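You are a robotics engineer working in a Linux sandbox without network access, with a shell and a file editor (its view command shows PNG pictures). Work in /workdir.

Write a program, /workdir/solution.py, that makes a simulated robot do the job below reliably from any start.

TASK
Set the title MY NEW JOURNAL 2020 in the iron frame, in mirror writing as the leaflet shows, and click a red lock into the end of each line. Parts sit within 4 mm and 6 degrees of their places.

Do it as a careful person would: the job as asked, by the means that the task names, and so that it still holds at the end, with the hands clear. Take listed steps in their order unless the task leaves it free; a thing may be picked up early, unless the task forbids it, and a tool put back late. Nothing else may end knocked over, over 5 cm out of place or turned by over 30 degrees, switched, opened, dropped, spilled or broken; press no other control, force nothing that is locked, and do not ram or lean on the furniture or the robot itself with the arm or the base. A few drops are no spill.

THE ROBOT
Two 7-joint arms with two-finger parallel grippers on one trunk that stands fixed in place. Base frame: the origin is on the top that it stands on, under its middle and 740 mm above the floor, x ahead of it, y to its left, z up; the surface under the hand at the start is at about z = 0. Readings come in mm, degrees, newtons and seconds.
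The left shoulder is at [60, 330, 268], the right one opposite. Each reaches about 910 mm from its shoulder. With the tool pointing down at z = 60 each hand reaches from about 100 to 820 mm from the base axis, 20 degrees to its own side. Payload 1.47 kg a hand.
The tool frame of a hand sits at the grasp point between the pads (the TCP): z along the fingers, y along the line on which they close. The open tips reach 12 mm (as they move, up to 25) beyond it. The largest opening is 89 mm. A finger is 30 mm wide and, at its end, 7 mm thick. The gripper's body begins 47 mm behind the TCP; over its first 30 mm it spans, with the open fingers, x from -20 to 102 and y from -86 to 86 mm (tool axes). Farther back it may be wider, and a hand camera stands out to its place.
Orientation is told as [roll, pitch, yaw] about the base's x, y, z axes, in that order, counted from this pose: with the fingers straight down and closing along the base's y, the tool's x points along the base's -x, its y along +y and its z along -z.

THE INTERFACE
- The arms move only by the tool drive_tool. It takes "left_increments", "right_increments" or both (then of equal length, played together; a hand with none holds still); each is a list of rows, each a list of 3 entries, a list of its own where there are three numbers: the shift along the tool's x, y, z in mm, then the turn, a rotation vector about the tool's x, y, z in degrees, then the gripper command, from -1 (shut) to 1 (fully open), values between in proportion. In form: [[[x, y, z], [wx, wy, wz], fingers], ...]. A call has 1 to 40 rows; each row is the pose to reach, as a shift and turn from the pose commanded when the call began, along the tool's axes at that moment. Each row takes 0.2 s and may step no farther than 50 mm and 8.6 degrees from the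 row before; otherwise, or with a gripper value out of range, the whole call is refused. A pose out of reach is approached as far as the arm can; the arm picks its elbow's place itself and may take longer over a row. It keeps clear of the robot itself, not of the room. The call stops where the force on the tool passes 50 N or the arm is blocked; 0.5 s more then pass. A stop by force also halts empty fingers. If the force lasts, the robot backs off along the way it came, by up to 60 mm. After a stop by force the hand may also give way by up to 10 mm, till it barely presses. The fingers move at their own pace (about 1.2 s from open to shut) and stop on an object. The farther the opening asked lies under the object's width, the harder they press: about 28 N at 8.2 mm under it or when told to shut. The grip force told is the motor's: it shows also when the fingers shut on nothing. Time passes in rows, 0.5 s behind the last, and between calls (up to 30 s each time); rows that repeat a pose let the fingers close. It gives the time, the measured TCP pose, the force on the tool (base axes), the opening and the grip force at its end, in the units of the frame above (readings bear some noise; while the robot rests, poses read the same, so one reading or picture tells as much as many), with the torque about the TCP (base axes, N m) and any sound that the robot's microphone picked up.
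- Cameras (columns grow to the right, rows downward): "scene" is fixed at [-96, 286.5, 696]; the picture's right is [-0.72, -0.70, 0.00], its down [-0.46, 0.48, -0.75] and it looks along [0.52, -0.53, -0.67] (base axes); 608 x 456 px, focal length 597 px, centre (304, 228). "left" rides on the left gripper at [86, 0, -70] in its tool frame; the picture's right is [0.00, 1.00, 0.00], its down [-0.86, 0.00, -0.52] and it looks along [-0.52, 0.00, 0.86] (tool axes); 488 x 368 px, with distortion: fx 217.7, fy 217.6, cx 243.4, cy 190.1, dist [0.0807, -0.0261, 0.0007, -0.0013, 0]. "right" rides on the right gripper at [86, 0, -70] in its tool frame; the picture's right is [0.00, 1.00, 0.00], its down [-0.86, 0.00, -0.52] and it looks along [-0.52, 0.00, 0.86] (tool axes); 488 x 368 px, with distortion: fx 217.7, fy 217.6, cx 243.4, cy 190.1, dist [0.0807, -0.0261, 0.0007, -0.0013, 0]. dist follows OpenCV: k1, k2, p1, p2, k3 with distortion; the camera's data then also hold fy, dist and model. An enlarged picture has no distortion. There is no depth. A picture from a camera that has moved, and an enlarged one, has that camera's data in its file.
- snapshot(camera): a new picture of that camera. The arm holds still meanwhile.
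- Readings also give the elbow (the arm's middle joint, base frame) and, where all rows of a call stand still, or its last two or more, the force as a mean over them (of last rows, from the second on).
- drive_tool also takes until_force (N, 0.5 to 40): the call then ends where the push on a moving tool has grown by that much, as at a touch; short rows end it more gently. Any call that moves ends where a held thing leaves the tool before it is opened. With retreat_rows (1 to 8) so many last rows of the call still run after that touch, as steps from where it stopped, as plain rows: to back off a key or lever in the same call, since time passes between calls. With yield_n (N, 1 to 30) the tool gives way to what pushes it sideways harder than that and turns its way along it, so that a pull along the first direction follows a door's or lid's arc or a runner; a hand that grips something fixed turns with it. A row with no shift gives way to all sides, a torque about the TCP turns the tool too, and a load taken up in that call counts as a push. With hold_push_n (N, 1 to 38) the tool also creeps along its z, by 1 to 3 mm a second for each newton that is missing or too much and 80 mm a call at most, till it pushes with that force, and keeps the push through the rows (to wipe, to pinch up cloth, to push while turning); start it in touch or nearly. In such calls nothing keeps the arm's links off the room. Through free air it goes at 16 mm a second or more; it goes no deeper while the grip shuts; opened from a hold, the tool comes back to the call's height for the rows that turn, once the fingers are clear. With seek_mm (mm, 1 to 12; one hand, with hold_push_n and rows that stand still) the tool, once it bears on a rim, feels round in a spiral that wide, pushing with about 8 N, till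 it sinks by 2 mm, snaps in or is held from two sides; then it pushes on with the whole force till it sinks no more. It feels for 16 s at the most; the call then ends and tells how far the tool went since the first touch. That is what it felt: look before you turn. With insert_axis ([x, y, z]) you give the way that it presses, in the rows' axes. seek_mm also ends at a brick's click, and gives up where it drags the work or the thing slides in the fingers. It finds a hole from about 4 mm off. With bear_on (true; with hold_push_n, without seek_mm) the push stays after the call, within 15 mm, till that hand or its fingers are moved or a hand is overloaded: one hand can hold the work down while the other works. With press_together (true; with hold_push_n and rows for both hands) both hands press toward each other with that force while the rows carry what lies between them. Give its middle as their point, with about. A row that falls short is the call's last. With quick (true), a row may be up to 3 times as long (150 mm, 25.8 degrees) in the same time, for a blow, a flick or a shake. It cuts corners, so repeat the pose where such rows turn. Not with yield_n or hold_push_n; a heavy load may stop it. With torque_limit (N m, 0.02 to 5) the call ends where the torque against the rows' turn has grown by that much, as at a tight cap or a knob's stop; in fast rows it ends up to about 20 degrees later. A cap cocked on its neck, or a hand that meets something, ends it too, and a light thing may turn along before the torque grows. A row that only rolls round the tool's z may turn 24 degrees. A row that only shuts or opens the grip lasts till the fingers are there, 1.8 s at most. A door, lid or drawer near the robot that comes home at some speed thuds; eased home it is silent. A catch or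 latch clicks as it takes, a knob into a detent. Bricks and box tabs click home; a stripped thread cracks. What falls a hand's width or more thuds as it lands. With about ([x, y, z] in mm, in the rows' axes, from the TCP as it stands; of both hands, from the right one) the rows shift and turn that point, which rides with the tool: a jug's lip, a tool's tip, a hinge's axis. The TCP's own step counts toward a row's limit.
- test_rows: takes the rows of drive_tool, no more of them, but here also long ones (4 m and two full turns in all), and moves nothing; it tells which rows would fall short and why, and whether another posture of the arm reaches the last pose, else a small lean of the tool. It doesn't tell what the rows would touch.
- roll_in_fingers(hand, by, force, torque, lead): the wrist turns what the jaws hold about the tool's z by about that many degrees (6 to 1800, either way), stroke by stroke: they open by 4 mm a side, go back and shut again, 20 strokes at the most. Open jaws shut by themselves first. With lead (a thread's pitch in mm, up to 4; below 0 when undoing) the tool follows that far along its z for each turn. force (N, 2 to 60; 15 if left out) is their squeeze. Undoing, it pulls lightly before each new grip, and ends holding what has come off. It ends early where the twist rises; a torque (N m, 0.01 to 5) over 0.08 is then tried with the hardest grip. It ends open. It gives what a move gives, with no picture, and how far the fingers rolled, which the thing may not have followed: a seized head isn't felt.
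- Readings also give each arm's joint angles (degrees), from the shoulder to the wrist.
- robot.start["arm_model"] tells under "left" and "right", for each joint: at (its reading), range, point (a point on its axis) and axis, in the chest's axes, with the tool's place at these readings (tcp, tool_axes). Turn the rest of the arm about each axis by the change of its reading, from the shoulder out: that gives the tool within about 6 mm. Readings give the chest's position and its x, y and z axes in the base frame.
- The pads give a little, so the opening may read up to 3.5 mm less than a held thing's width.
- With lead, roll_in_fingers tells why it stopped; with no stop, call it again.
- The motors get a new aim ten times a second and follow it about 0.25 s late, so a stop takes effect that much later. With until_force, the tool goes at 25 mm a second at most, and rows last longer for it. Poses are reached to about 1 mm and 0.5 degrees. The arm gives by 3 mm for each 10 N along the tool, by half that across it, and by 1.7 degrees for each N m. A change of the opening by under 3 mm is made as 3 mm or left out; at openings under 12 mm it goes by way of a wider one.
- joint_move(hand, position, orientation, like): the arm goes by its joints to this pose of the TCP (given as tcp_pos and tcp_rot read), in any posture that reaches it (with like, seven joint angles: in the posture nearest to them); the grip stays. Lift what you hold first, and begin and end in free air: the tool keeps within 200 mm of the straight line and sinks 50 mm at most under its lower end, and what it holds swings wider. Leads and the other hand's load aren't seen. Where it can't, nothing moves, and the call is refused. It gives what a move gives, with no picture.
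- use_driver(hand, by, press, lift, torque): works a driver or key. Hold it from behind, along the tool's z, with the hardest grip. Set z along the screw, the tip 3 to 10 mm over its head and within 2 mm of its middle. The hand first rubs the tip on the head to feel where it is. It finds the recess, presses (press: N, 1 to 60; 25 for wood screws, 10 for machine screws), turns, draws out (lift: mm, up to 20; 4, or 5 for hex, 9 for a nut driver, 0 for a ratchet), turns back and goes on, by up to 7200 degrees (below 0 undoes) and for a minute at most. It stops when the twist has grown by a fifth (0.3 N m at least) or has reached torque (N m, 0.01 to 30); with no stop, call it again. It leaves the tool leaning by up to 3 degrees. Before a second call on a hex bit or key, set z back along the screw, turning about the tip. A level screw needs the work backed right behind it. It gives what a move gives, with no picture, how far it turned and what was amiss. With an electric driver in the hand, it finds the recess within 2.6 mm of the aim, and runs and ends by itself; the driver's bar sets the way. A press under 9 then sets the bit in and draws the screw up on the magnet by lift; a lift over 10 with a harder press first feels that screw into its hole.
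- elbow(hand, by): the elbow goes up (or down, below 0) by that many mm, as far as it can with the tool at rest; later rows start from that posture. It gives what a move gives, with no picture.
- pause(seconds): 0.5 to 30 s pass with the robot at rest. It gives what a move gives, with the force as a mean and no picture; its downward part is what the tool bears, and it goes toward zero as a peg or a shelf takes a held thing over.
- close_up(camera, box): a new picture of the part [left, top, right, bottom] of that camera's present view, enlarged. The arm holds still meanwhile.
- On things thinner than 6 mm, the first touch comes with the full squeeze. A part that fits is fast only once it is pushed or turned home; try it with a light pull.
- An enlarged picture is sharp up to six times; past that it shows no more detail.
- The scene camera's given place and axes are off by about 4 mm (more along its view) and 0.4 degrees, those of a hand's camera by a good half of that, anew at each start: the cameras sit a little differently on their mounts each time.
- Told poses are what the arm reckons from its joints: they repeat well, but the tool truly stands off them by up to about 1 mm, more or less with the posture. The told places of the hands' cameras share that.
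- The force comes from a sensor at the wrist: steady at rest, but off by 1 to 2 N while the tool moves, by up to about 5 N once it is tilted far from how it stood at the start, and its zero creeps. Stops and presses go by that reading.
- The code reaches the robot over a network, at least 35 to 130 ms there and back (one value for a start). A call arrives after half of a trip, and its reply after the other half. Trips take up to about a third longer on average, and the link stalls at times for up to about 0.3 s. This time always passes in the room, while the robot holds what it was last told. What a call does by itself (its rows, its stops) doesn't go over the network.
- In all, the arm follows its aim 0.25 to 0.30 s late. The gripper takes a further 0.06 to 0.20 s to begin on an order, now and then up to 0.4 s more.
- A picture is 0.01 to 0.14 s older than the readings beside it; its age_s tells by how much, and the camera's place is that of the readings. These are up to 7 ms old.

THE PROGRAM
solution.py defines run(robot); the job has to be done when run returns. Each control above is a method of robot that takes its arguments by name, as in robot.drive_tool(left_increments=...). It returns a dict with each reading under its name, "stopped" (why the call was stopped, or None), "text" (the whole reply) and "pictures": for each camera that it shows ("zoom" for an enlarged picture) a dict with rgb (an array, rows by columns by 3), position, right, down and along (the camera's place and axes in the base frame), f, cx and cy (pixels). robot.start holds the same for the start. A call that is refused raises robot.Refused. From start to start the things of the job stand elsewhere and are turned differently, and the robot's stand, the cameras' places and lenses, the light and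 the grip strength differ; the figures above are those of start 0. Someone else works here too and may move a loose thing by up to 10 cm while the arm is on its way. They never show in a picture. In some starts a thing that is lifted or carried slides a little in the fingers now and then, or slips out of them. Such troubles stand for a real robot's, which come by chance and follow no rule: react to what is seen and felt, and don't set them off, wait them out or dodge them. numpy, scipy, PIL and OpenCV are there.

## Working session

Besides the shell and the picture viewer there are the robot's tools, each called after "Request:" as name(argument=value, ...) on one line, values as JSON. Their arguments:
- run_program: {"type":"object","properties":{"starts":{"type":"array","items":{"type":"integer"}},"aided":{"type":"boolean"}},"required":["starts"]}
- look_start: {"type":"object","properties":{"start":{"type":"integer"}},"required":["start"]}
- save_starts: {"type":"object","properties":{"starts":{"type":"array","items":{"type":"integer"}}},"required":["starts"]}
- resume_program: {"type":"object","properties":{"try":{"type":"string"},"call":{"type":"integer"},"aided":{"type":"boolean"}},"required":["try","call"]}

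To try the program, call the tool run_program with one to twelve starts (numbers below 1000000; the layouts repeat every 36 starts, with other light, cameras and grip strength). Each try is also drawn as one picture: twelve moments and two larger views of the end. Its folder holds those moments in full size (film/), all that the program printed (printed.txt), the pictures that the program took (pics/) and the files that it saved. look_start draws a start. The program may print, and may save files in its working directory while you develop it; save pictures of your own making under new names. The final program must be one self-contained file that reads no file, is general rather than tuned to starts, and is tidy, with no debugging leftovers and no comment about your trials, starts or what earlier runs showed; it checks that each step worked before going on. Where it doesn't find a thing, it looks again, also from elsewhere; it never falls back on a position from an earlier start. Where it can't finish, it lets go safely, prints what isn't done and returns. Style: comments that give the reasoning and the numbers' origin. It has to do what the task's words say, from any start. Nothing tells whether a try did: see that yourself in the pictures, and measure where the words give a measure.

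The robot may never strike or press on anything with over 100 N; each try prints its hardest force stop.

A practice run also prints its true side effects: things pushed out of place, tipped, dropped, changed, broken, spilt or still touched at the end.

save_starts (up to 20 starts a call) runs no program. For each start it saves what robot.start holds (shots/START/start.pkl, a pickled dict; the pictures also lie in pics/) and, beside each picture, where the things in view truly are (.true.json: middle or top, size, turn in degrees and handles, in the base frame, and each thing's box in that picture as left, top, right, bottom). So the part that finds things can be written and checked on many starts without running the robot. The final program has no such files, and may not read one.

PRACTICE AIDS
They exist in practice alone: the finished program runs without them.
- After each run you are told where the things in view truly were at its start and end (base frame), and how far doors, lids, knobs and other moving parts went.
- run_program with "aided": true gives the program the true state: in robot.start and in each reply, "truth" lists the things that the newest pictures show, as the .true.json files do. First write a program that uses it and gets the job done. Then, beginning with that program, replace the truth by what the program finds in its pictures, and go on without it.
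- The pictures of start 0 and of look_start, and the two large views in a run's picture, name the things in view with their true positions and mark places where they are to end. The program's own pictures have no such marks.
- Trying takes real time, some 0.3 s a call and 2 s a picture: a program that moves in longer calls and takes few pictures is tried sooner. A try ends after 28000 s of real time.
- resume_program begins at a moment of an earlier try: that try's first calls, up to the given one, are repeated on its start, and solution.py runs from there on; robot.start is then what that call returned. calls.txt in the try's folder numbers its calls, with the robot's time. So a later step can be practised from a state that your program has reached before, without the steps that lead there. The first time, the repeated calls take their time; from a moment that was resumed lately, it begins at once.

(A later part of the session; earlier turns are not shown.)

```bash
cd /workdir && ls dev src runs | head -100; wc -l src/*; cat dev/build.py; cat dev/x_base.py
```

```text
dev:
armfit.py
build.py
cam.py
common.py
ed.py
ends.py
framefit.py
kin.py
log_tail.py
mont.py
pic.py
poly.py
solution_026.py
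src_v019
summ.sh
survey_main.py
t_14.py
t_14b.py
t_38.py
t_all.py
t_b.py
t_base.py
t_cal.py
t_cover.py
t_drift.py
t_drift2.py
t_fallen.py
t_grip_model.py
t_grips.py
t_hand.py
t_held.py
t_hover.py
t_ik.py
t_inset.py
t_inset2.py
t_j.py
t_legs.py
t_map.py
t_near.py
t_park.py
t_recog.py
t_room.py
t_seat.py
t_self.py
t_state.py
t_tight.py
t_tint.py
t_wall.py
t_where.py
t_why.py
t_why2.py
trace.py
x_base.py
x_drop.py
x_mend.py
x_near.py
x_resume.py
x_wall.py
xlib.py
xlib2.py

runs:
002_start4
003_start4
004_start0
005_start4
006_start4
007_start4
008_start4
009_start5
010_start4
011_start4
012_start4
013_start4
014_start0
014_start13
014_start4
014_start9
015_start0
015_start4
016_start0
016_start1
016_start2
016_start3
016_start5
016_start6
017_start10
017_start11
017_start2
017_start3
017_start6
017_start7
017_start8
017_start9
018_start3
019_start10
019_start11
019_start12
    29 src/00_head.py
   183 src/10_vision_core.py
   252 src/20_parts.py
    83 src/25_frame.py
    72 src/30_room.py
   153 src/40_arm.py
   127 src/45_routes.py
   177 src/50_motion.py
   328 src/60_survey.py
   263 src/70_hands.py
   237 src/80_job.py
  1904 total
import sys,re; sys.path.insert(0,'/workdir/dev')
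from common import source
# build.py            -> the plain program;  build.py a.py b.py -> with these development tails
src=source().rstrip()+'\n'
src=re.sub(r'\n{4,}','\n\n\n',src)
if len(sys.argv)==1: src=re.sub(r'(?m)^ *LOG\.note\(.*\n','',src); assert 'LOG' not in src and 'JOB' not in src
for f in sys.argv[1:]: src+='\n\n'+open('/workdir/dev/'+f).read()
compile(src,'solution.py','exec'); open('/workdir/solution.py','w').write(src); print(src.count('\n'),'lines')
def run(robot):
    global JOB
    job=JOB=Job(robot); job.prepare(); LOG.cap=LOG.n+150
    kind,slot=[s for s in slots() if s[0].name=='U'][0]
    LOG.note('PART U'); job.set_part(kind,slots()[6][1]@pose(-1.9))
```

```bash
cd /workdir && cat src/40_arm.py src/45_routes.py
```

```text
# ---------------------------------------------------------------- the arm's shape and postures

# The right arm with all joints at zero, from its shoulder: robot.start["arm_model"] turned back
# to zero. The joints turn about z, y, z, y, z, y, z. The left arm is its mirror image.
SHOULDER = np.array([60.0, -330.0, 268.0])
PIVOTS = np.array([(0, 0, 0), (0, 0, 0), (0, 0, 293), (52.5, 0, 293), (-25, 0, 635.5), (-25, 0, 635.5),
                   (-101, 0, 732.5)])
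HAND_AT_ZERO = pose(-101, 0, 882.4, roll=180)
# The first two are cut short, so that the upper arm stays out of the unseen space behind the robot.
JOINT_RANGE = np.array([(-150, -78, -175, -3, -175, -95, -175), (120, 105, 175, 181, 175, 178, 175)])
MIRROR = {"right": np.eye(4), "left": np.diag([1.0, -1.0, 1.0, 1.0])}

# Capsules (end, end, radius) round the links behind joints 1 to 6, laid over pictures of the arm.
LINKS = ([((0, -8, 0), (0, 30, 0), 48)],
         [((0, 82, 0), (0, 82, 115), 48), ((0, 82, 112), (0, 0, 112), 46)],
         [((0, 0, 110), (0, 0, 210), 45), ((0, 0, 210), (12, 30, 280), 44), ((12, 30, 280), (52, 25, 293), 45)],
         [((52, 25, 293), (52, -70, 293), 46), ((52, -70, 293), (-25, -65, 360), 45),
          ((-25, -65, 360), (-25, 0, 360), 44)],
         [((-25, 0, 360), (-25, 0, 480), 43), ((-25, 0, 480), (-25, -62, 570), 32),
          ((-25, -62, 570), (-25, -58, 635), 38)],
         [((-25, -20, 635), (-25, 5, 635), 45), ((-25, 0, 635), (-101, 0, 640), 42),
          ((-50, 0, 660), (-101, 0, 690), 39), ((-101, 0, 640), (-101, 0, 720), 39)])
ELBOW_PLAY = (0, 10, 20, 27, 10, 4)     # extra room for each link, since the arm shifts its elbow itself
TIP, FINGER_HALF = 25.8, 15.5           # how far the tips reach past the TCP on a block; half their width
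FULL_OPENING = 89.0


def spheres(capsules):
    """Rows of x, y, z and radius that fill these capsules."""
    return np.array([(*point, radius) for a, b, radius in capsules
                     for point in np.linspace(a, b, int(np.linalg.norm(np.subtract(a, b)) / radius / 1.1) + 2)])


LINK_SPHERES = [spheres(link) for link in LINKS]


@functools.cache
def gripper_spheres(opening):
    """The gripper in the hand's axes: cable box, camera on its stalk and flange, and on each side
    the body, the linkage, the finger and its thin end."""
    capsules = [((40, 0, 98), (40, 0, 106), 20), ((-80, 0, 95), (-35, 0, 120), 14), ((0, 0, 140), (0, 0, 175), 37)]
    for s in (-1, 1):
        y = opening / 2
        capsules += [((-92, s * 6, 82), (-92, s * 6, 86), 21), ((0, s * 28, 68), (0, s * 24, 125), 28),
                     ((0, s * 38, 160), (0, s * 38, 170), 15), ((0, s * (y + 10), 28), (0, s * (y + 33), 52), 18),
                     ((0, s * (y + 33), 52), (0, s * 40, 85), 18),
                     ((-12.5, s * (y + 3.75), -22), (12.5, s * (y + 3.75), -22), 4)]
        capsules += [((x, s * (y + 7), -10), (x, s * (y + 7), 18), 7.5) for x in (-9, 0, 9)]
    return spheres(capsules)


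def gripper_solids(hand, opening):
    """Corners of the fingers and their linkages as they stand in the hand camera's picture."""
    y = opening / 2
    return [moved(hand, corners(*box) * [1, side, 1]) for side in (-1, 1) for box in (
        ((-16, y, -26.5), (16, y + 8.5, -14)), ((-16, y, -16), (16, y + 15, 14)), ((-18, y, 6), (18, y + 27, 48)),
        ((-18, y, 25), (18, y + 52, 66)))]


def turns(axis, degrees):
    return Rotation.from_rotvec(np.outer(degrees, np.eye(3)[axis]), degrees=True).as_matrix()


def link_poses(postures):
    """For n postures, where the six links and the hand of the right arm are: 7 x n x 4 x 4."""
    postures = np.atleast_2d(postures)
    T, step, poses = pose(*SHOULDER), np.tile(np.eye(4), (len(postures), 1, 1)), []
    for joint, pivot in enumerate(PIVOTS):
        step[:, :3, :3] = turns(2 - joint % 2, postures[:, joint])
        step[:, :3, 3] = pivot - step[:, :3, :3] @ pivot
        T = T @ step
        poses.append(T)
    return np.array(poses[:6] + [T @ HAND_AT_ZERO])


def hand_at(posture):
    return link_poses(posture)[6, 0]


def elbow_at(posture):
    return moved(link_poses(posture)[2, 0], PIVOTS[3])


def arm_spheres(postures, hand):
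    """For each link and for the hand (given as its own spheres), n x m x 4 spheres in the room."""
    return [np.dstack([np.einsum("nij,mj->nmi", T[:, :3, :3], ball[:, :3]) + T[:, None, :3, 3],
                       np.tile(ball[:, 3], (len(T), 1))])
            for T, ball in zip(link_poses(postures), LINK_SPHERES + [hand])]


def postures_for(T):
    """The right arm's postures that put the hand at T, for every other degree of the last joint.
    With that joint given, the wrist's place is known, hence the elbow's bend; and the elbow
    lies where the forearm stands square to the sixth axis."""
    upper, fore = PIVOTS[3], PIVOTS[4] - PIVOTS[3]
    a, b = np.linalg.norm(upper), np.linalg.norm(fore)
    reach = T[:3, 3] - SHOULDER
    flat = 180 - yaw_of(T) + np.degrees(np.arctan2(reach[1], reach[0]))     # the arm lies in one plane
    q7 = np.tile(wrap(flat + np.arange(0, 360, 2.0)), 2)
    wrist_axes = T[:3, :3] @ HAND_AT_ZERO[:3, :3] @ turns(2, -q7)
    v = reach - wrist_axes @ (HAND_AT_ZERO[:3, 3] - PIVOTS[5])
    length = np.linalg.norm(v, axis=1)
    u, sixth = v / length[:, None], wrist_axes[:, :, 1]
    with np.errstate(invalid="ignore", divide="ignore"):
        q4 = (np.arctan2(upper[0], upper[2]) - np.arctan2(fore[0], fore[2])
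              + np.arccos((length ** 2 - a * a - b * b) / (2 * a * b)))
        delta = np.arctan2(upper[0] + fore[0] * np.cos(q4) + fore[2] * np.sin(q4),
                           upper[2] - fore[0] * np.sin(q4) + fore[2] * np.cos(q4))
        slant = np.sum(sixth * u, axis=1)
        swivel = np.arccos(-slant / np.sqrt(1 - slant ** 2) / np.tan(q4 - delta)) * np.repeat([1, -1], 180)
        first = (sixth - slant[:, None] * u) / np.sqrt(1 - slant ** 2)[:, None]
    m = np.cos(swivel)[:, None] * first + np.sin(swivel)[:, None] * np.cross(u, first)
    ok = np.isfinite(m).all(axis=1)
    if not ok.any():
        return np.zeros((0, 7))
    q4, q7 = np.degrees(q4[ok]), q7[ok]
    R = np.stack([m, np.cross(u, m), u], axis=2)[ok] @ turns(1, -np.degrees(delta[ok]))
    W = (R @ turns(1, q4)).transpose(0, 2, 1) @ wrist_axes[ok]
    q1, q2, q3, q5, q6 = np.degrees([np.arctan2(R[:, 1, 2], R[:, 0, 2]), np.arccos(np.clip(R[:, 2, 2], -1, 1)),
                                     np.arctan2(R[:, 2, 1], -R[:, 2, 0]), np.arctan2(-W[:, 0, 1], W[:, 1, 1]),
                                     np.arctan2(-W[:, 2, 0], W[:, 2, 2])])
    postures = np.vstack([np.c_[q1, q2, q3, q4, q5, q6, q7],
                          np.c_[wrap(q1 + 180), -q2, wrap(q3 + 180), q4, q5, q6, q7]])
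    return postures[np.all((postures > JOINT_RANGE[0] + 3) & (postures < JOINT_RANGE[1] - 3), axis=1)]


def follow(postures, shift, steps=5):
    """The postures (steps + 1 x n x 7) that the arm goes through when the hand shifts straight by
    this much. The robot turns its joints as little as it can, and so does this."""
    way, start = [postures], link_poses(postures)[6]
    for share in np.arange(1, steps + 1) / steps:
        *links, hand = link_poses(way[-1])
        axes = np.stack([T[:, :3, 2 - k % 2] for k, T in enumerate(links)] + [-hand[:, :3, 2]], axis=1)
        pivots = np.stack([T[:, :3] @ [*pivot, 1] for T, pivot in zip(links, PIVOTS)] + [hand[:, :3, 3]], axis=1)
        jacobian = np.dstack([np.cross(axes, hand[:, None, :3, 3] - pivots), axes]).transpose(0, 2, 1)
        turn = Rotation.from_matrix(start[:, :3, :3] @ hand[:, :3, :3].transpose(0, 2, 1)).as_rotvec()
        miss = np.c_[start[:, :3, 3] + share * np.asarray(shift) - hand[:, :3, 3], turn]
        way.append(way[-1] + np.degrees(np.linalg.pinv(jacobian) @ miss[..., None])[..., 0])
    return np.array(way)


def strain(postures):
    """How far postures are from the plain one: all in one upright plane, no joint near its stop,
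    and the wrist not bent backwards, since the way there tips the hand over."""
    slack = np.minimum(postures - JOINT_RANGE[0], JOINT_RANGE[1] - postures)
    return ((np.abs(postures[..., 2]) + np.abs(postures[..., 4])) / 2 + 6 * np.maximum(14 - slack, 0).sum(axis=-1)
            + np.clip(-8 * postures[..., 5], 0, 200))


def nearest_posture(T, like):
    """The posture for T that the arm gets to from `like` with the least motion, or None."""
    postures = postures_for(T)
    return postures[np.linalg.norm(postures - like, axis=1).argmin()] if len(postures) else None
# ---------------------------------------------------------------- keeping clear

# The robot's own stand as boxes (pose, half sizes): the pole, its foot and its bracket.
STAND = [(pose(z=400), (16, 16, 400)), (pose(z=50), (48, 48, 50)), (pose(-19, 0, 110), (92, 27, 13))]
PEDESTAL = spheres([((60, -330, 20), (60, -330, 268), 48), ((60, -330, -10), (60, -330, -9), 68)])
TRAVEL_FLOOR = FLOOR + KINDS["M"].height + 5    # no loose thing stands higher than the set type


def box_gap(balls, boxes):
    """Least distance of each set of spheres (n x m x 4) from these boxes."""
    gap = np.full(len(balls), np.inf)
    for T, half in boxes:
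        out = np.abs((balls[..., :3] - T[:3, 3]) @ T[:3, :3]) - half
        distance = np.linalg.norm(np.maximum(out, 0), axis=-1) + np.minimum(out.max(axis=-1), 0)
        gap = np.minimum(gap, (distance - balls[..., 3]).min(axis=-1))
    return gap


def ball_gap(balls, others):
    """Least distance of each set of spheres from other spheres (one set for all, or one each)."""
    a, b = balls[..., :3], others[..., :3]
    square = (a * a).sum(-1)[..., None] + (b * b).sum(-1)[..., None, :] - 2 * a @ np.swapaxes(b, -1, -2)
    return (np.sqrt(np.maximum(square, 0)) - balls[..., 3:] - others[..., None, :, 3]).min(axis=(1, 2))


class Planner:
    """Finds postures and joint routes for one arm that keep off the room, the stand, the other arm
    and the arm itself. The left arm is worked out as a right one in the mirrored room."""

    def __init__(self, room, side):
        self.room, self.mirror = room, MIRROR[side]
        self.other_arm = PEDESTAL * [1, -1, 1, 1]
        self.random = np.random.default_rng(0)

    def note_other_arm(self, posture):
        balls = np.hstack(arm_spheres(posture, gripper_spheres(FULL_OPENING)))[0]
        self.other_arm = np.vstack([PEDESTAL, balls]) * [1, -1, 1, 1]

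    def gap(self, postures, hand, floor, own=18):
        """The room to spare in each posture, with these spheres as the hand, which has to be above
        `floor`. `own` is kept from the arm's own base and upper arm; the robot insists on 6 mm."""
        links = arm_spheres(postures, hand)
        outer = np.hstack(links[4:])
        itself = ball_gap(outer[:, 3:], np.hstack([np.tile(PEDESTAL, (len(outer), 1, 1)), *links[:2]]))
        balls = np.hstack([link + [0, 0, 0, play] for link, play in zip(links, ELBOW_PLAY + (0,))])
        room = self.room.gap(balls[..., :3] * self.mirror.diagonal()[:3]) - balls[..., 3]
        gap = np.min([room.min(axis=1), itself - own, box_gap(balls, STAND) - 3,
                      ball_gap(balls, self.other_arm) - 20], axis=0)
        lowest = [(part[..., 2] - part[..., 3]).min(axis=1) for part in (np.hstack(links[:6]), links[6])]
        return np.where((lowest[0] < TRAVEL_FLOOR) | (lowest[1] < floor), -np.inf, gap)

    def postures(self, T, like):
        """Some unlike postures for the hand at T, the plainest and nearest to `like` first."""
        postures, chosen = postures_for(self.mirror @ T @ self.mirror), []
        for posture in postures[np.argsort(strain(postures) + np.linalg.norm(postures - like, axis=1) / 10)]:
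            if all(np.abs(posture - other).max() > 22 for other in chosen):
                chosen.append(posture)
        return np.reshape(chosen[:14], (-1, 7))

    def stops(self, start, goal):
        """Postures to go by: over both ends, and at several heights and reaches between them."""
        stops, ends = [], link_poses([start, goal])[6]
        for like, T in zip((start, goal), ends):
            inward = np.array([330, -300]) - T[:2, 3]       # towards the open middle of the work
            inward *= 60 / max(np.linalg.norm(inward), 60)
            stops += [nearest_posture(pose(*(k * inward), z) @ T, like) for k in (0, 1) for z in (50, 150)]
        for share in (0.25, 0.5, 0.75):
            like = start + share * (goal - start)
            T, height = hand_at(like), ends[0, 2, 3] + share * (ends[1, 2, 3] - ends[0, 2, 3])
            stops += [nearest_posture(pose(z=height + z - T[2, 3]) @ T, like) for z in (3, 40, 150)]
            bearing = np.arctan2(*(T[:2, 3] - SHOULDER[:2])[::-1])
            for z, bearing in ((height + 3, bearing), (height + 150, bearing), (330, 0.0)):
                x, y = SHOULDER[:2] + 300 * np.array([np.cos(bearing), np.sin(bearing)])
                plain = postures_for(pose(x, y, z, 180 + np.degrees(bearing) - np.clip(like[6], -150, 150)))
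                stops += list(plain[np.argsort(strain(plain))[:1]])
        return [stop for stop in stops if stop is not None]

    def route(self, start, goal, hand, low=False, barred=()):
        """The postures to go through by straight joint moves, or None. It is the shortest way in a
        graph of stops whose legs are checked only when needed. With `low`, height costs extra."""
        stops = self.stops(start, goal)
        for _ in range(4):
            nodes = np.array([start, goal] + stops)
            gaps = self.gap(nodes, hand, TRAVEL_FLOOR)
            keep = (gaps > 6) | (np.arange(len(nodes)) < 2)
            nodes, gaps = nodes[keep], gaps[keep]
            cost = np.linalg.norm((nodes[:, None] - nodes) * [1, 1, 1, 1, 0.6, 0.6, 0.3], axis=2) + 12
            for leg in barred:
                a, b = (np.abs(nodes - end).max(axis=1) < 12 for end in leg)
                cost[np.ix_(a, b)] = np.inf
            checked = np.zeros(cost.shape, bool)
            for _ in range(150):
                _, before = dijkstra(cost, indices=0, return_predecessors=True)
                path = [1]
                while path[0] > 0:
                    path.insert(0, before[path[0]])
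                if path[0] < 0:
                    break
                fresh = [(a, b) for a, b in zip(path, path[1:]) if not checked[a, b]]
                if not fresh:
                    return list(nodes[path[1:]])
                a, b = fresh[0]
                checked[a, b] = True
                cost[a, b] += self.leg_toll(nodes[a], nodes[b], gaps[a], gaps[b], hand, low)
            # No way among these: scatter more stops along the straight line between the ends.
            scatter = start + self.random.random((40, 1)) * (goal - start) + self.random.normal(0, 22, (40, 7))
            stops += list(np.clip(scatter, JOINT_RANGE[0] + 6, JOINT_RANGE[1] - 6))
        return None

    def leg_toll(self, start, end, start_gap, end_gap, hand, low):
        """The extra cost of a straight joint move; infinite where it comes too near something."""
        postures = np.linspace(start, end, int(np.abs((end - start) * [1, 1, 1, 1, 0.6, 0.6, 0.3]).max() / 2) + 3)
        hands = link_poses(postures)[6]
        path, upright = hands[:, :3, 3], hands[:, 2, 2]
        # The ends may lie close to things; the margin grows to 14 mm within 90 mm of them.
        need = np.minimum(14, np.minimum(min(start_gap, 5) + np.linalg.norm(path - path[0], axis=1) / 10,
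                                         min(end_gap, 5) + np.linalg.norm(path - path[-1], axis=1) / 10) - 2)
        # joint_move wants the tool within 200 mm of the straight line, and 50 mm of its lower end.
        astray = np.linalg.norm(path - np.linspace(path[0], path[-1], len(path)), axis=1).max()
        if astray > 150 or path[:, 2].min() < path[[0, -1], 2].min() - 30:
            return np.inf
        # The hand stays over the table, where the cameras have looked, and keeps pointing down.
        if path[:, 0].min() < min(*path[[0, -1], 0], 0) - 20 or upright.min() < min(*upright[[0, -1]], 0.7) - 0.2:
            return np.inf
        if np.any(self.gap(postures, hand, TRAVEL_FLOOR) < need):
            return np.inf
        return low * max(path[:, 2].max() - 100, 0)
```

```bash
cd /workdir && cp dev/solution_026.py solution.py && cat src/50_motion.py src/70_hands.py
```

```text
# ---------------------------------------------------------------- moving

CARRY = 44.0            # height of a carried part's foot: over everything loose, yet a short fall
EMPTY = 12.0            # an opening at which the fingers can hold none of the parts
PLAIN = 70.0            # the strain that is put up with just to have a look


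class Trouble(Exception):
    """A step did not work; the message says what was seen or felt."""


class NoWay(Trouble):
    """The arm cannot get there; it stands in free air and has touched nothing."""


class Lost(Trouble):
    """A thing has been looked for everywhere in vain."""


class Misfit(Trouble):
    """The channel does not feel as it should."""


class Slipped(Trouble):
    """The held part has left the fingers."""


class Arm:
    """One arm: its latest readings, the pose it was last told, and its moves and pictures."""

    def __init__(self, robot, side, room):
        self.robot, self.side, self.reading = robot, side, robot.start
        self.planner = Planner(room, side)
        self.lens = View(robot.start["pictures"][side])
        self.aim, self.opening = self.measured, FULL_OPENING
        self.load = None        # spheres round the held part, in the hand's axes
        self.mount = None
        self.settled = True
        self.snaps = 0          # how many the microphone has heard

    measured = property(lambda self: hand_pose(self.reading, self.side))
    joints = property(lambda self: np.array(self.reading[self.side + "_joint angles"]))
    force = property(lambda self: np.array(self.reading[self.side + "_force"]))
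    width = property(lambda self: self.reading[self.side + "_gripper_width"])

    def shape(self):
        """Spheres round the gripper as it is now, and round what it holds."""
        gripper = gripper_spheres(round(self.width))
        return gripper if self.load is None else np.vstack([gripper, self.load])

    def call(self, control, **arguments):
        try:
            self.reading = control(**arguments)
        except self.robot.Refused as refusal:
            raise NoWay(str(refusal)) from refusal
        self.settled = control == self.robot.pause
        self.snaps += "snap" in str(self.reading.get("heard"))
        if self.load is not None and (self.width < EMPTY or "left the" in (self.reading["stopped"] or "")):
            self.load, self.aim = None, self.measured
            raise Slipped("the part slipped out of the fingers")

    def settle(self):
        if not self.settled:
            self.call(self.robot.pause, seconds=0.5)

    def rows(self, goal, step):
        """The straight way to the goal as the robot takes it, in rows of `step` mm."""
        shift, turn = moved(np.linalg.inv(self.aim), goal[:3, 3]), turn_between(self.aim, goal)
        count = int(np.clip(np.ceil(max(np.linalg.norm(shift) / step, np.linalg.norm(turn) / 5)), 1, 40))
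        flip, fingers = FLIP.diagonal()[:3], 2 * self.opening / FULL_OPENING - 1
        return {self.side + "_increments": [[(shift * flip * k).tolist(), (turn * flip * k).tolist(), fingers]
                                            for k in np.arange(1, count + 1) / count]}

    def can_drive(self, goal):
        return "would fall short" not in self.robot.test_rows(**self.rows(goal, 15))["text"]

    def drive(self, goal, step=25.0, touch=None):
        """Go straight to the goal. With `touch` (N) the move ends at such a push, and the answer
        says whether it did; any other stop is a trouble."""
        start = self.aim
        shift, turn = moved(np.linalg.inv(start), goal[:3, 3]), turn_between(start, goal)
        self.call(self.robot.drive_tool, **self.rows(goal, step), **({"until_force": touch} if touch else {}))
        self.aim, why = goal, self.reading["stopped"]
        if not why:
            return False
        if not touch or "changed by" not in why:
            self.aim = self.measured
            raise Trouble(why)
        # After a touch the robot's aim stays on the rows' line, as far along as the tool has come.
        share = moved(np.linalg.inv(start), self.measured[:3, 3]) @ shift / max(shift @ shift, 1e-6)
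        self.aim = start @ pose(*shift * share)
        self.aim[:3, :3] = start[:3, :3] @ Rotation.from_rotvec(turn * np.clip(share, 0, 1), degrees=True).as_matrix()
        return True

    def shift(self, offset, **how):
        return self.drive(pose(*offset) @ self.aim, **how)

    def rise(self):
        """Straight up, till the fingers and their load are at carrying height."""
        shape = self.shape()
        lowest = np.min(moved(self.aim, shape[:, :3])[:, 2] - shape[:, 3])
        if lowest < CARRY - 1:
            self.shift([0, 0, CARRY - lowest], step=15)

    def fingers(self, opening):
        if opening != self.opening:
            self.opening = min(opening, FULL_OPENING)
            self.drive(self.aim)

    def joint_move(self, posture, halvings=4):
        """One straight move of the joints; the answer says whether the arm took that posture. Near
        its own body the robot refuses such moves sooner than rows, so a refused one is halved, down
        to a piece so short that rows go the same way."""
        T = self.planner.mirror @ hand_at(posture) @ self.planner.mirror
        try:
            self.call(self.robot.joint_move, hand=self.side, position=T[:3, 3].tolist(), like=posture.tolist(),
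                      orientation=Rotation.from_matrix(T[:3, :3]).as_euler("xyz", degrees=True).tolist())
        except NoWay:
            if np.abs(posture - self.joints).max() > 14:
                return halvings > 0 and all(self.joint_move(stop, halvings - 1)
                                            for stop in ((self.joints + posture) / 2, posture))
            if not self.can_drive(T):
                return False
            self.drive(T, step=15)
        self.aim = T
        if self.reading["stopped"]:
            self.aim = self.measured
            raise Trouble(self.reading["stopped"])
        return np.linalg.norm(elbow_at(self.joints) - elbow_at(posture)) < 25

    def travel(self, goal):
        """Go to this posture by a route that the planner has checked, leg by leg."""
        barred = []
        for _ in range(5):
            route = self.planner.route(self.joints, goal, self.shape(), self.load is not None, barred)
            if route is None:
                break
            for posture in route:
                leg = (self.joints, posture)
                if not self.joint_move(posture):
                    barred.append(leg)
                    break
            else:
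                return
        raise NoWay("no clear route")

    def go(self, T, limit=np.inf):
        """Travel to this pose of the hand in the best posture that is clear, within a limit of strain."""
        postures = self.planner.postures(T, self.joints)
        if len(postures):
            clear = (self.planner.gap(postures, self.shape(), TRAVEL_FLOOR) > 4) & (strain(postures) < limit)
            for posture in postures[clear][:3]:
                with contextlib.suppress(NoWay):
                    return self.travel(posture)
        raise NoWay("no clear posture")

    def go_to_see(self, T, height, slant=20):
        """Bring the camera over the origin of T, looking along T's x and so many degrees off plumb
        (20 is the middle of its free view); the answer says whether that worked."""
        try:
            self.go(T @ pose(86 - np.tan(np.radians(slant)) * (height + 70), 0, height), PLAIN)
        except NoWay:
            return False
        return True

    def look(self, point=None, radius=None):
        """A picture at rest: the whole view, or one enlarged to `radius` mm about the point."""
        self.settle()
        if point is None:
            pictures = self.robot.snapshot(camera=self.side)["pictures"]
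        else:
            view = self.lens.from_hand(self.measured)
            half = view.size / 2 * min(radius * view.scale(point) / (view.size[1] / 2), 1)
            middle = np.clip(view.pixels(point), half, view.size - half)
            box = np.r_[middle - half, middle + half].tolist()
            pictures = self.robot.close_up(camera=self.side, box=box)["pictures"]
        return View(pictures.get("zoom") or pictures[self.side], self.mount)
# ---------------------------------------------------------------- taking parts up and putting them down

# With the TCP this high over a part's foot, the tips stay 1.7 mm above the frame's wood when the
# part stands in its channel, and still hold 9 mm of it.
GRIP_HEIGHT = 36.5

# The hand's pose in the part's axes, the size between the fingers, and whether the part can go
# into the frame as it is held.
Grip = collections.namedtuple("Grip", "hand size direct")


def direct_grips(kind):
    """From above by the head and foot sides, the fingers 2 mm short of the side that is to meet
    the neighbour; the camera may be on either side."""
    return [Grip(pose(kind.width / 2 - FINGER_HALF - 2, 0, GRIP_HEIGHT, yaw), DEPTH, True) for yaw in (0, 180)]


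@functools.cache
def fetching_grips(kind, way_up):
    """Grips for a part that lies in one of its six ways and cannot be taken directly: by either
    pair of sides, leaning or askew to get at it close to something, or leaning to turn it over.
    Each comes with a toll for its awkwardness and for the quarter turns that are left to do."""
    rest, grips = kind.rests[way_up], []
    extent = np.abs(rest[:3, :3]) @ kind.size
    for yaw, skew, side, lean in itertools.product((0, 90, 180, 270), (0, 14, -14, 28, -28), (1, -1),
                                                   (0, 12, 24, 35, 45, 55)):
        length, size = np.abs(pose(yaw=yaw + skew)[:2, :2]) @ extent[:2]
        dip, reach = FINGER_HALF * np.sin(np.radians(lean)), FINGER_HALF * np.cos(np.radians(lean))
        # Where the middle of the tips goes: the fingers may take it nearer to one end, or higher up,
        # as long as they cover a good corner of it.
        if not lean:
            spots = [(slide, tips) for slide in (0, 9)[side < 0:] for tips in (5, extent[2] - 10)]
        else:
            spots = [(0, 5 + dip), (length / 2 - 7, 5 + dip)] if lean < 55 else []
        # Taken at 35 degrees and set down at 55, or the reverse, it makes a quarter turn; the camera
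        # can be below only at 35. The tips' corners then clear the table by 2 mm both times.
        if skew:
            spots = spots[:1]
        elif way_up and lean == (55 if side > 0 else 35):
            spots.append((2 + reach - length / 2, 2 + dip))
        for slide, tips in spots:
            hand = pose(yaw=yaw + skew) @ pose(side * slide, 0, tips, pitch=side * lean) @ pose(z=TIP)
            grip = Grip(np.linalg.inv(rest) @ hand, size, False)
            grips.append((150 + 4 * lean + 25 * abs(skew) + 700 * round(1 - best_rest(kind, grip)[2, 2]), grip))
    return grips


def clears_table(T, opening):
    """Whether the gripper at T keeps its tips over the table and its body over what lies there:
    it may lean by 55 degrees with the camera above, by 35 with the camera below."""
    balls = gripper_spheres(round(opening))
    return -0.84 < T[2, 0] < 0.6 and np.min(moved(T, balls[:, :3])[:, 2] - balls[:, 3]) > 0


def best_rest(kind, grip):
    """The most upright way in which a part held like this can be laid down."""
    return next((rest for rest in kind.rests if clears_table(rest @ grip.hand, grip.size + 10)),
                max(kind.rests, key=lambda rest: (rest @ grip.hand)[2, 2]))


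class Handler:
    """Takes parts off the table and puts them back on it."""

    def __init__(self, arm, survey):
        self.arm, self.survey = arm, survey
        self.kind = self.grip = None        # of the part that was taken last
        self.failed = []                    # poses of the hand at which a grip went wrong

    def finger_room(self, T, opening, but=None):
        """How far the gripper at T keeps off the frame and the parts."""
        balls = gripper_spheres(round(opening))
        balls = np.c_[moved(T, balls[:, :3]), balls[:, 3]][None]
        boxes = [part.box() for part in self.survey.parts
                 if part is not but and np.linalg.norm(part.place - T[:2, 3]) < 200]
        boxes.append((self.survey.frame, (*FRAME_OUTER, WOOD_TOP)))
        boxes += [Part(1, kind, self.survey.frame @ place).box() for kind, place in self.survey.placed]
        return box_gap(balls, boxes)[0]

    def way_down(self, T, opening, margin):
        """The best posture, CARRY above T, from which the hand can sink straight to T with this
        margin: (cost, posture), or None."""
        planner, hand = self.arm.planner, gripper_spheres(round(opening))
        above = planner.postures(pose(z=CARRY) @ T, self.arm.joints)
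        if len(above):
            above = above[planner.gap(above, hand, 0, own=12) > margin]
        if not len(above):
            return None
        way = follow(above, [0, 0, -CARRY])
        gap = planner.gap(np.vstack(way[[0, 3, 5]]), hand, 0, own=8).reshape(3, -1).min(axis=0)
        # Joints that turn much for so short a way are near a singular posture, where the elbow swings.
        clear = ((gap > margin) & (np.abs(way[-1] - above).max(axis=1) < 25)
                 & np.all((way[-1] > JOINT_RANGE[0] + 3) & (way[-1] < JOINT_RANGE[1] - 3), axis=1))
        cost = (strain(above) + strain(way[-1]) + np.linalg.norm(above - self.arm.joints, axis=1) / 10
                + 50 * np.maximum(10 - gap, 0))
        return (cost[clear].min(), above[clear][cost[clear].argmin()]) if clear.any() else None

    def grips_for(self, kind, T, usable):
        """The grips for a part at T, each with a toll for the steps that it leaves to be done, the
        least first: (toll, grip)."""
        way_up = way_up_of(kind, T)
        grips = [(0, grip) for grip in direct_grips(kind) if not way_up and usable(grip)]
        grips += fetching_grips(kind, way_up)
        return sorted(grips, key=lambda entry: entry[0])

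    def approaches(self, part, usable):
        """Ways to take the part, the best first: (part's pose, grip, opening, posture above it).
        Tight places, a leaning hand and the need for a second grip all count against a way."""
        kind, ways = part.kind, []
        choices = [(toll, part.T @ pose(yaw=yaw), grip) for toll, grip in self.grips_for(kind, part.T, usable)
                   for yaw in range(0, 360, kind.period if grip.direct else 360)]
        for toll, T, grip in choices:
            if len(ways) >= 3 and sorted(way[0] for way in ways)[2] < toll:
                break
            toll += 400 * sum(np.abs((T @ grip.hand - other) * [10, 10, 10, 1]).max() < 4 for other in self.failed)
            for opening in (grip.size + 13, grip.size + 7):
                room = self.finger_room(T @ grip.hand, opening, part)
                way = room > -3 and clears_table(T @ grip.hand, opening) and self.way_down(T @ grip.hand, opening, -2)
                if way:
                    ways.append((toll + 150 * max(2 - room, 0) + way[0], T, grip, opening, way[1]))
                    if room > 2 and way[0] < 200:
                        break
                toll += 60
        return [way[1:] for way in sorted(ways, key=lambda way: way[0])]

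    def pick(self, part, usable):
        """Go to the part, look at it again and lift it."""
        arm, survey, kind = self.arm, self.survey, part.kind
        for T, grip, opening, posture in self.approaches(part, usable)[:20]:
            arm.fingers(opening)
            with contextlib.suppress(NoWay):
                arm.travel(posture)
                if arm.can_drive(T @ grip.hand):
                    break
            self.failed.append(T @ grip.hand)
        else:
            # Table that has not been seen counts as blocked, so more views may open a way.
            list(survey.circle(part.place, 150, 110))
            raise Trouble("found no way to reach it")
        # It, or a neighbour, may have been moved while the arm was on its way.
        room = self.finger_room(T @ grip.hand, opening, part)
        part = survey.look_again(part)
        planned, T = T, min((part.T @ pose(yaw=yaw) for yaw in range(0, 360, kind.period)),
                            key=functools.partial(angle_between, T))
        if np.linalg.norm((T - planned)[:3, 3]) > 7 or angle_between(T, planned) > 8:
            raise Trouble("it has been moved")
        if self.finger_room(T @ grip.hand, opening, part) < min(room - 2, 0):
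            raise Trouble("something has come into the fingers' way")
        arm.drive(pose(z=CARRY - 12) @ T @ grip.hand)
        self.close_on(kind, T, grip)
        survey.forget(part)
        arm.rise()

    def close_on(self, kind, T, grip):
        """Sink the open fingers round the part at T and shut them on it."""
        arm, opening = self.arm, self.arm.opening
        if arm.drive(T @ grip.hand, step=2, touch=5):
            self.failed.append(T @ grip.hand)
            raise Trouble("the fingers met something on their way down")
        arm.fingers(0)
        # A part that is taken askew may turn square to the pads, and they may miss its relief.
        if not (grip.size - 2.5 if grip.direct else EMPTY) < arm.width < grip.size + 2.5:
            self.failed.append(T @ grip.hand)
            width = arm.width
            arm.fingers(opening)
            raise Trouble(f"the fingers closed to {width:.0f} mm, not on it")
        self.hold(kind, grip)

    def hold(self, kind, grip):
        self.kind, self.grip = kind, grip
        self.arm.load = np.c_[moved(np.linalg.inv(grip.hand), kind.corners), np.zeros(8)]

    def retake(self, kind, T, grip):
        """Take a badly seated part out of the frame; the answer says whether it came."""
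        arm = self.arm
        arm.fingers(DEPTH + 12)
        arm.drive(pose(z=CARRY - 16) @ T @ grip.hand)
        self.close_on(kind, T, grip)
        if arm.shift([0, 0, 12], step=1, touch=6):
            self.let_go(6)
        arm.rise()
        return arm.load is not None

    def let_go(self, play):
        self.arm.load = None
        self.arm.fingers(self.grip.size + play)

    def free_places(self):
        """Places on bare table, in easy reach and away from other things, the handiest first."""
        survey, places = self.survey, SEARCH_GRID[:, :2]
        bare = distance_transform_edt(survey.room.table, sampling=CELL)[cell_of(*places.T)]
        outside = np.abs(moved(np.linalg.inv(survey.frame), SEARCH_GRID)[:, :2]) - FRAME_OUTER
        room = np.min([np.linalg.norm(places - part.place, axis=1) - 18 for part in survey.parts]
                      + [outside.max(axis=1), bare + 15, survey.room.gap(SEARCH_GRID) - 40], axis=0)
        reach = np.linalg.norm(places - SHOULDER[:2], axis=1)
        detour = sum(np.linalg.norm(places - T[:2, 3], axis=1) for T in (survey.frame, self.arm.aim))
        merit = np.minimum(room, 50) - detour / 25 - np.maximum(np.abs(reach - 400) - 130, 0) / 3
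        order = np.argsort(-merit)
        return places[order[room[order] > 30]]

    def put_down(self, usable):
        """Lay the held part on free table, as upright as the grip lets it, and turned so that the
        best of the next grips can take it."""
        arm, kind, grip = self.arm, self.kind, self.grip
        rest = best_rest(kind, grip)
        onward = self.grips_for(kind, rest, usable)
        onward = [then for toll, then in onward if toll < onward[0][0] + 100]
        now = yaw_of(arm.aim) - yaw_of(rest @ grip.hand)
        for place, turn in itertools.product(self.free_places()[:60:2], (0, 45, -45, 90, -90, 135, -135, 180)):
            T = pose(*place, 0, now + turn) @ rest
            hand = T @ grip.hand
            way = self.finger_room(hand, grip.size + 10) > 3 and self.way_down(hand, grip.size + 10, 12)
            if not way or way[0] > 400:
                continue
            if not any(self.finger_room(T @ then.hand, then.size + 13) > 4
                       and self.way_down(T @ then.hand, then.size + 13, 14) for then in onward):
                continue
            with contextlib.suppress(NoWay):
                arm.travel(way[1])
                if not arm.can_drive(hand):
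                    continue
                # The part may hang a little lower than it was taken; much more means a thing below.
                if not arm.drive(pose(z=3) @ hand, step=2, touch=4):
                    arm.drive(pose(z=-2) @ hand, step=0.8, touch=3)
                if arm.aim[2, 3] - hand[2, 3] > 11:
                    arm.drive(pose(z=CARRY) @ hand)
                    continue
                self.let_go(10)
                self.survey.parts.append(Part(0.99 * (rest is kind.rests[0]), kind, T))
                arm.rise()
                if rest is not kind.rests[0]:       # a side that was hidden may show now
                    self.survey.inspect(place, kind)
                return
        raise Trouble("found no free place to put it down")

    def check_grip(self):
        """Where the held part is, from a close picture; if it has slid, the grip is noted anew.
        It can only slide and turn along the pads, so other guesses are tried in that plane."""
        arm, kind = self.arm, self.kind
        view = arm.look(moved(arm.measured @ np.linalg.inv(self.grip.hand), [0, 0, 10]), 32)
        expected = view.hand @ np.linalg.inv(self.grip.hand)
        middle = view.hand @ pose(*moved(np.linalg.inv(self.grip.hand), [0, 0, 15]))
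        fits = []
        for x, z, pitch in sorted(itertools.product((0, -3, 3, -6, 6), (0, -3, 3, -6, 6), (0, -10, 10, -22, 22)),
                                  key=lambda guess: np.linalg.norm(np.divide(guess, (1, 1, 3)))):
            guess = middle @ pose(x, 0, z, pitch=pitch) @ np.linalg.inv(middle) @ expected
            T, support = fit_part([view], kind, guess, (3, 1, 3, 0.4, 4, 0.2), WIDE_REACHES, middle)
            # The pads' edges can pass for the part's, so the face and a short slide count too.
            merit = support + 0.3 * kind.likeness(view, T) - np.linalg.norm((T - expected)[:3, 3]) / 100
            fits.append((merit, support, T))
            if merit > 0.7:
                break
        _, support, T = max(fits, key=lambda fit: fit[0])
        # Between the dark pads a part looks 1.5 % smaller, and so farther off, than it is.
        T = pose(*0.015 * (view.eye - T[:3, 3])) @ T
        slid = np.linalg.inv(expected) @ T
        LOG.note("held", round(support, 2), slid[:3, 3].round(1), turn_between(expected, T).round(0))
        if support < 0.5:
            self.grip = self.grip._replace(direct=False)
            raise Trouble("it does not show in the fingers as it should")
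        if np.abs(moved(slid, [0, 0, 15]) - [0, 0, 15]).max() > 2.8 or angle_between(expected, T) > 6:
            self.hold(kind, Grip(np.linalg.inv(T) @ view.hand, self.grip.size, False))
            raise Trouble("it has slid in the fingers")
        return T
```

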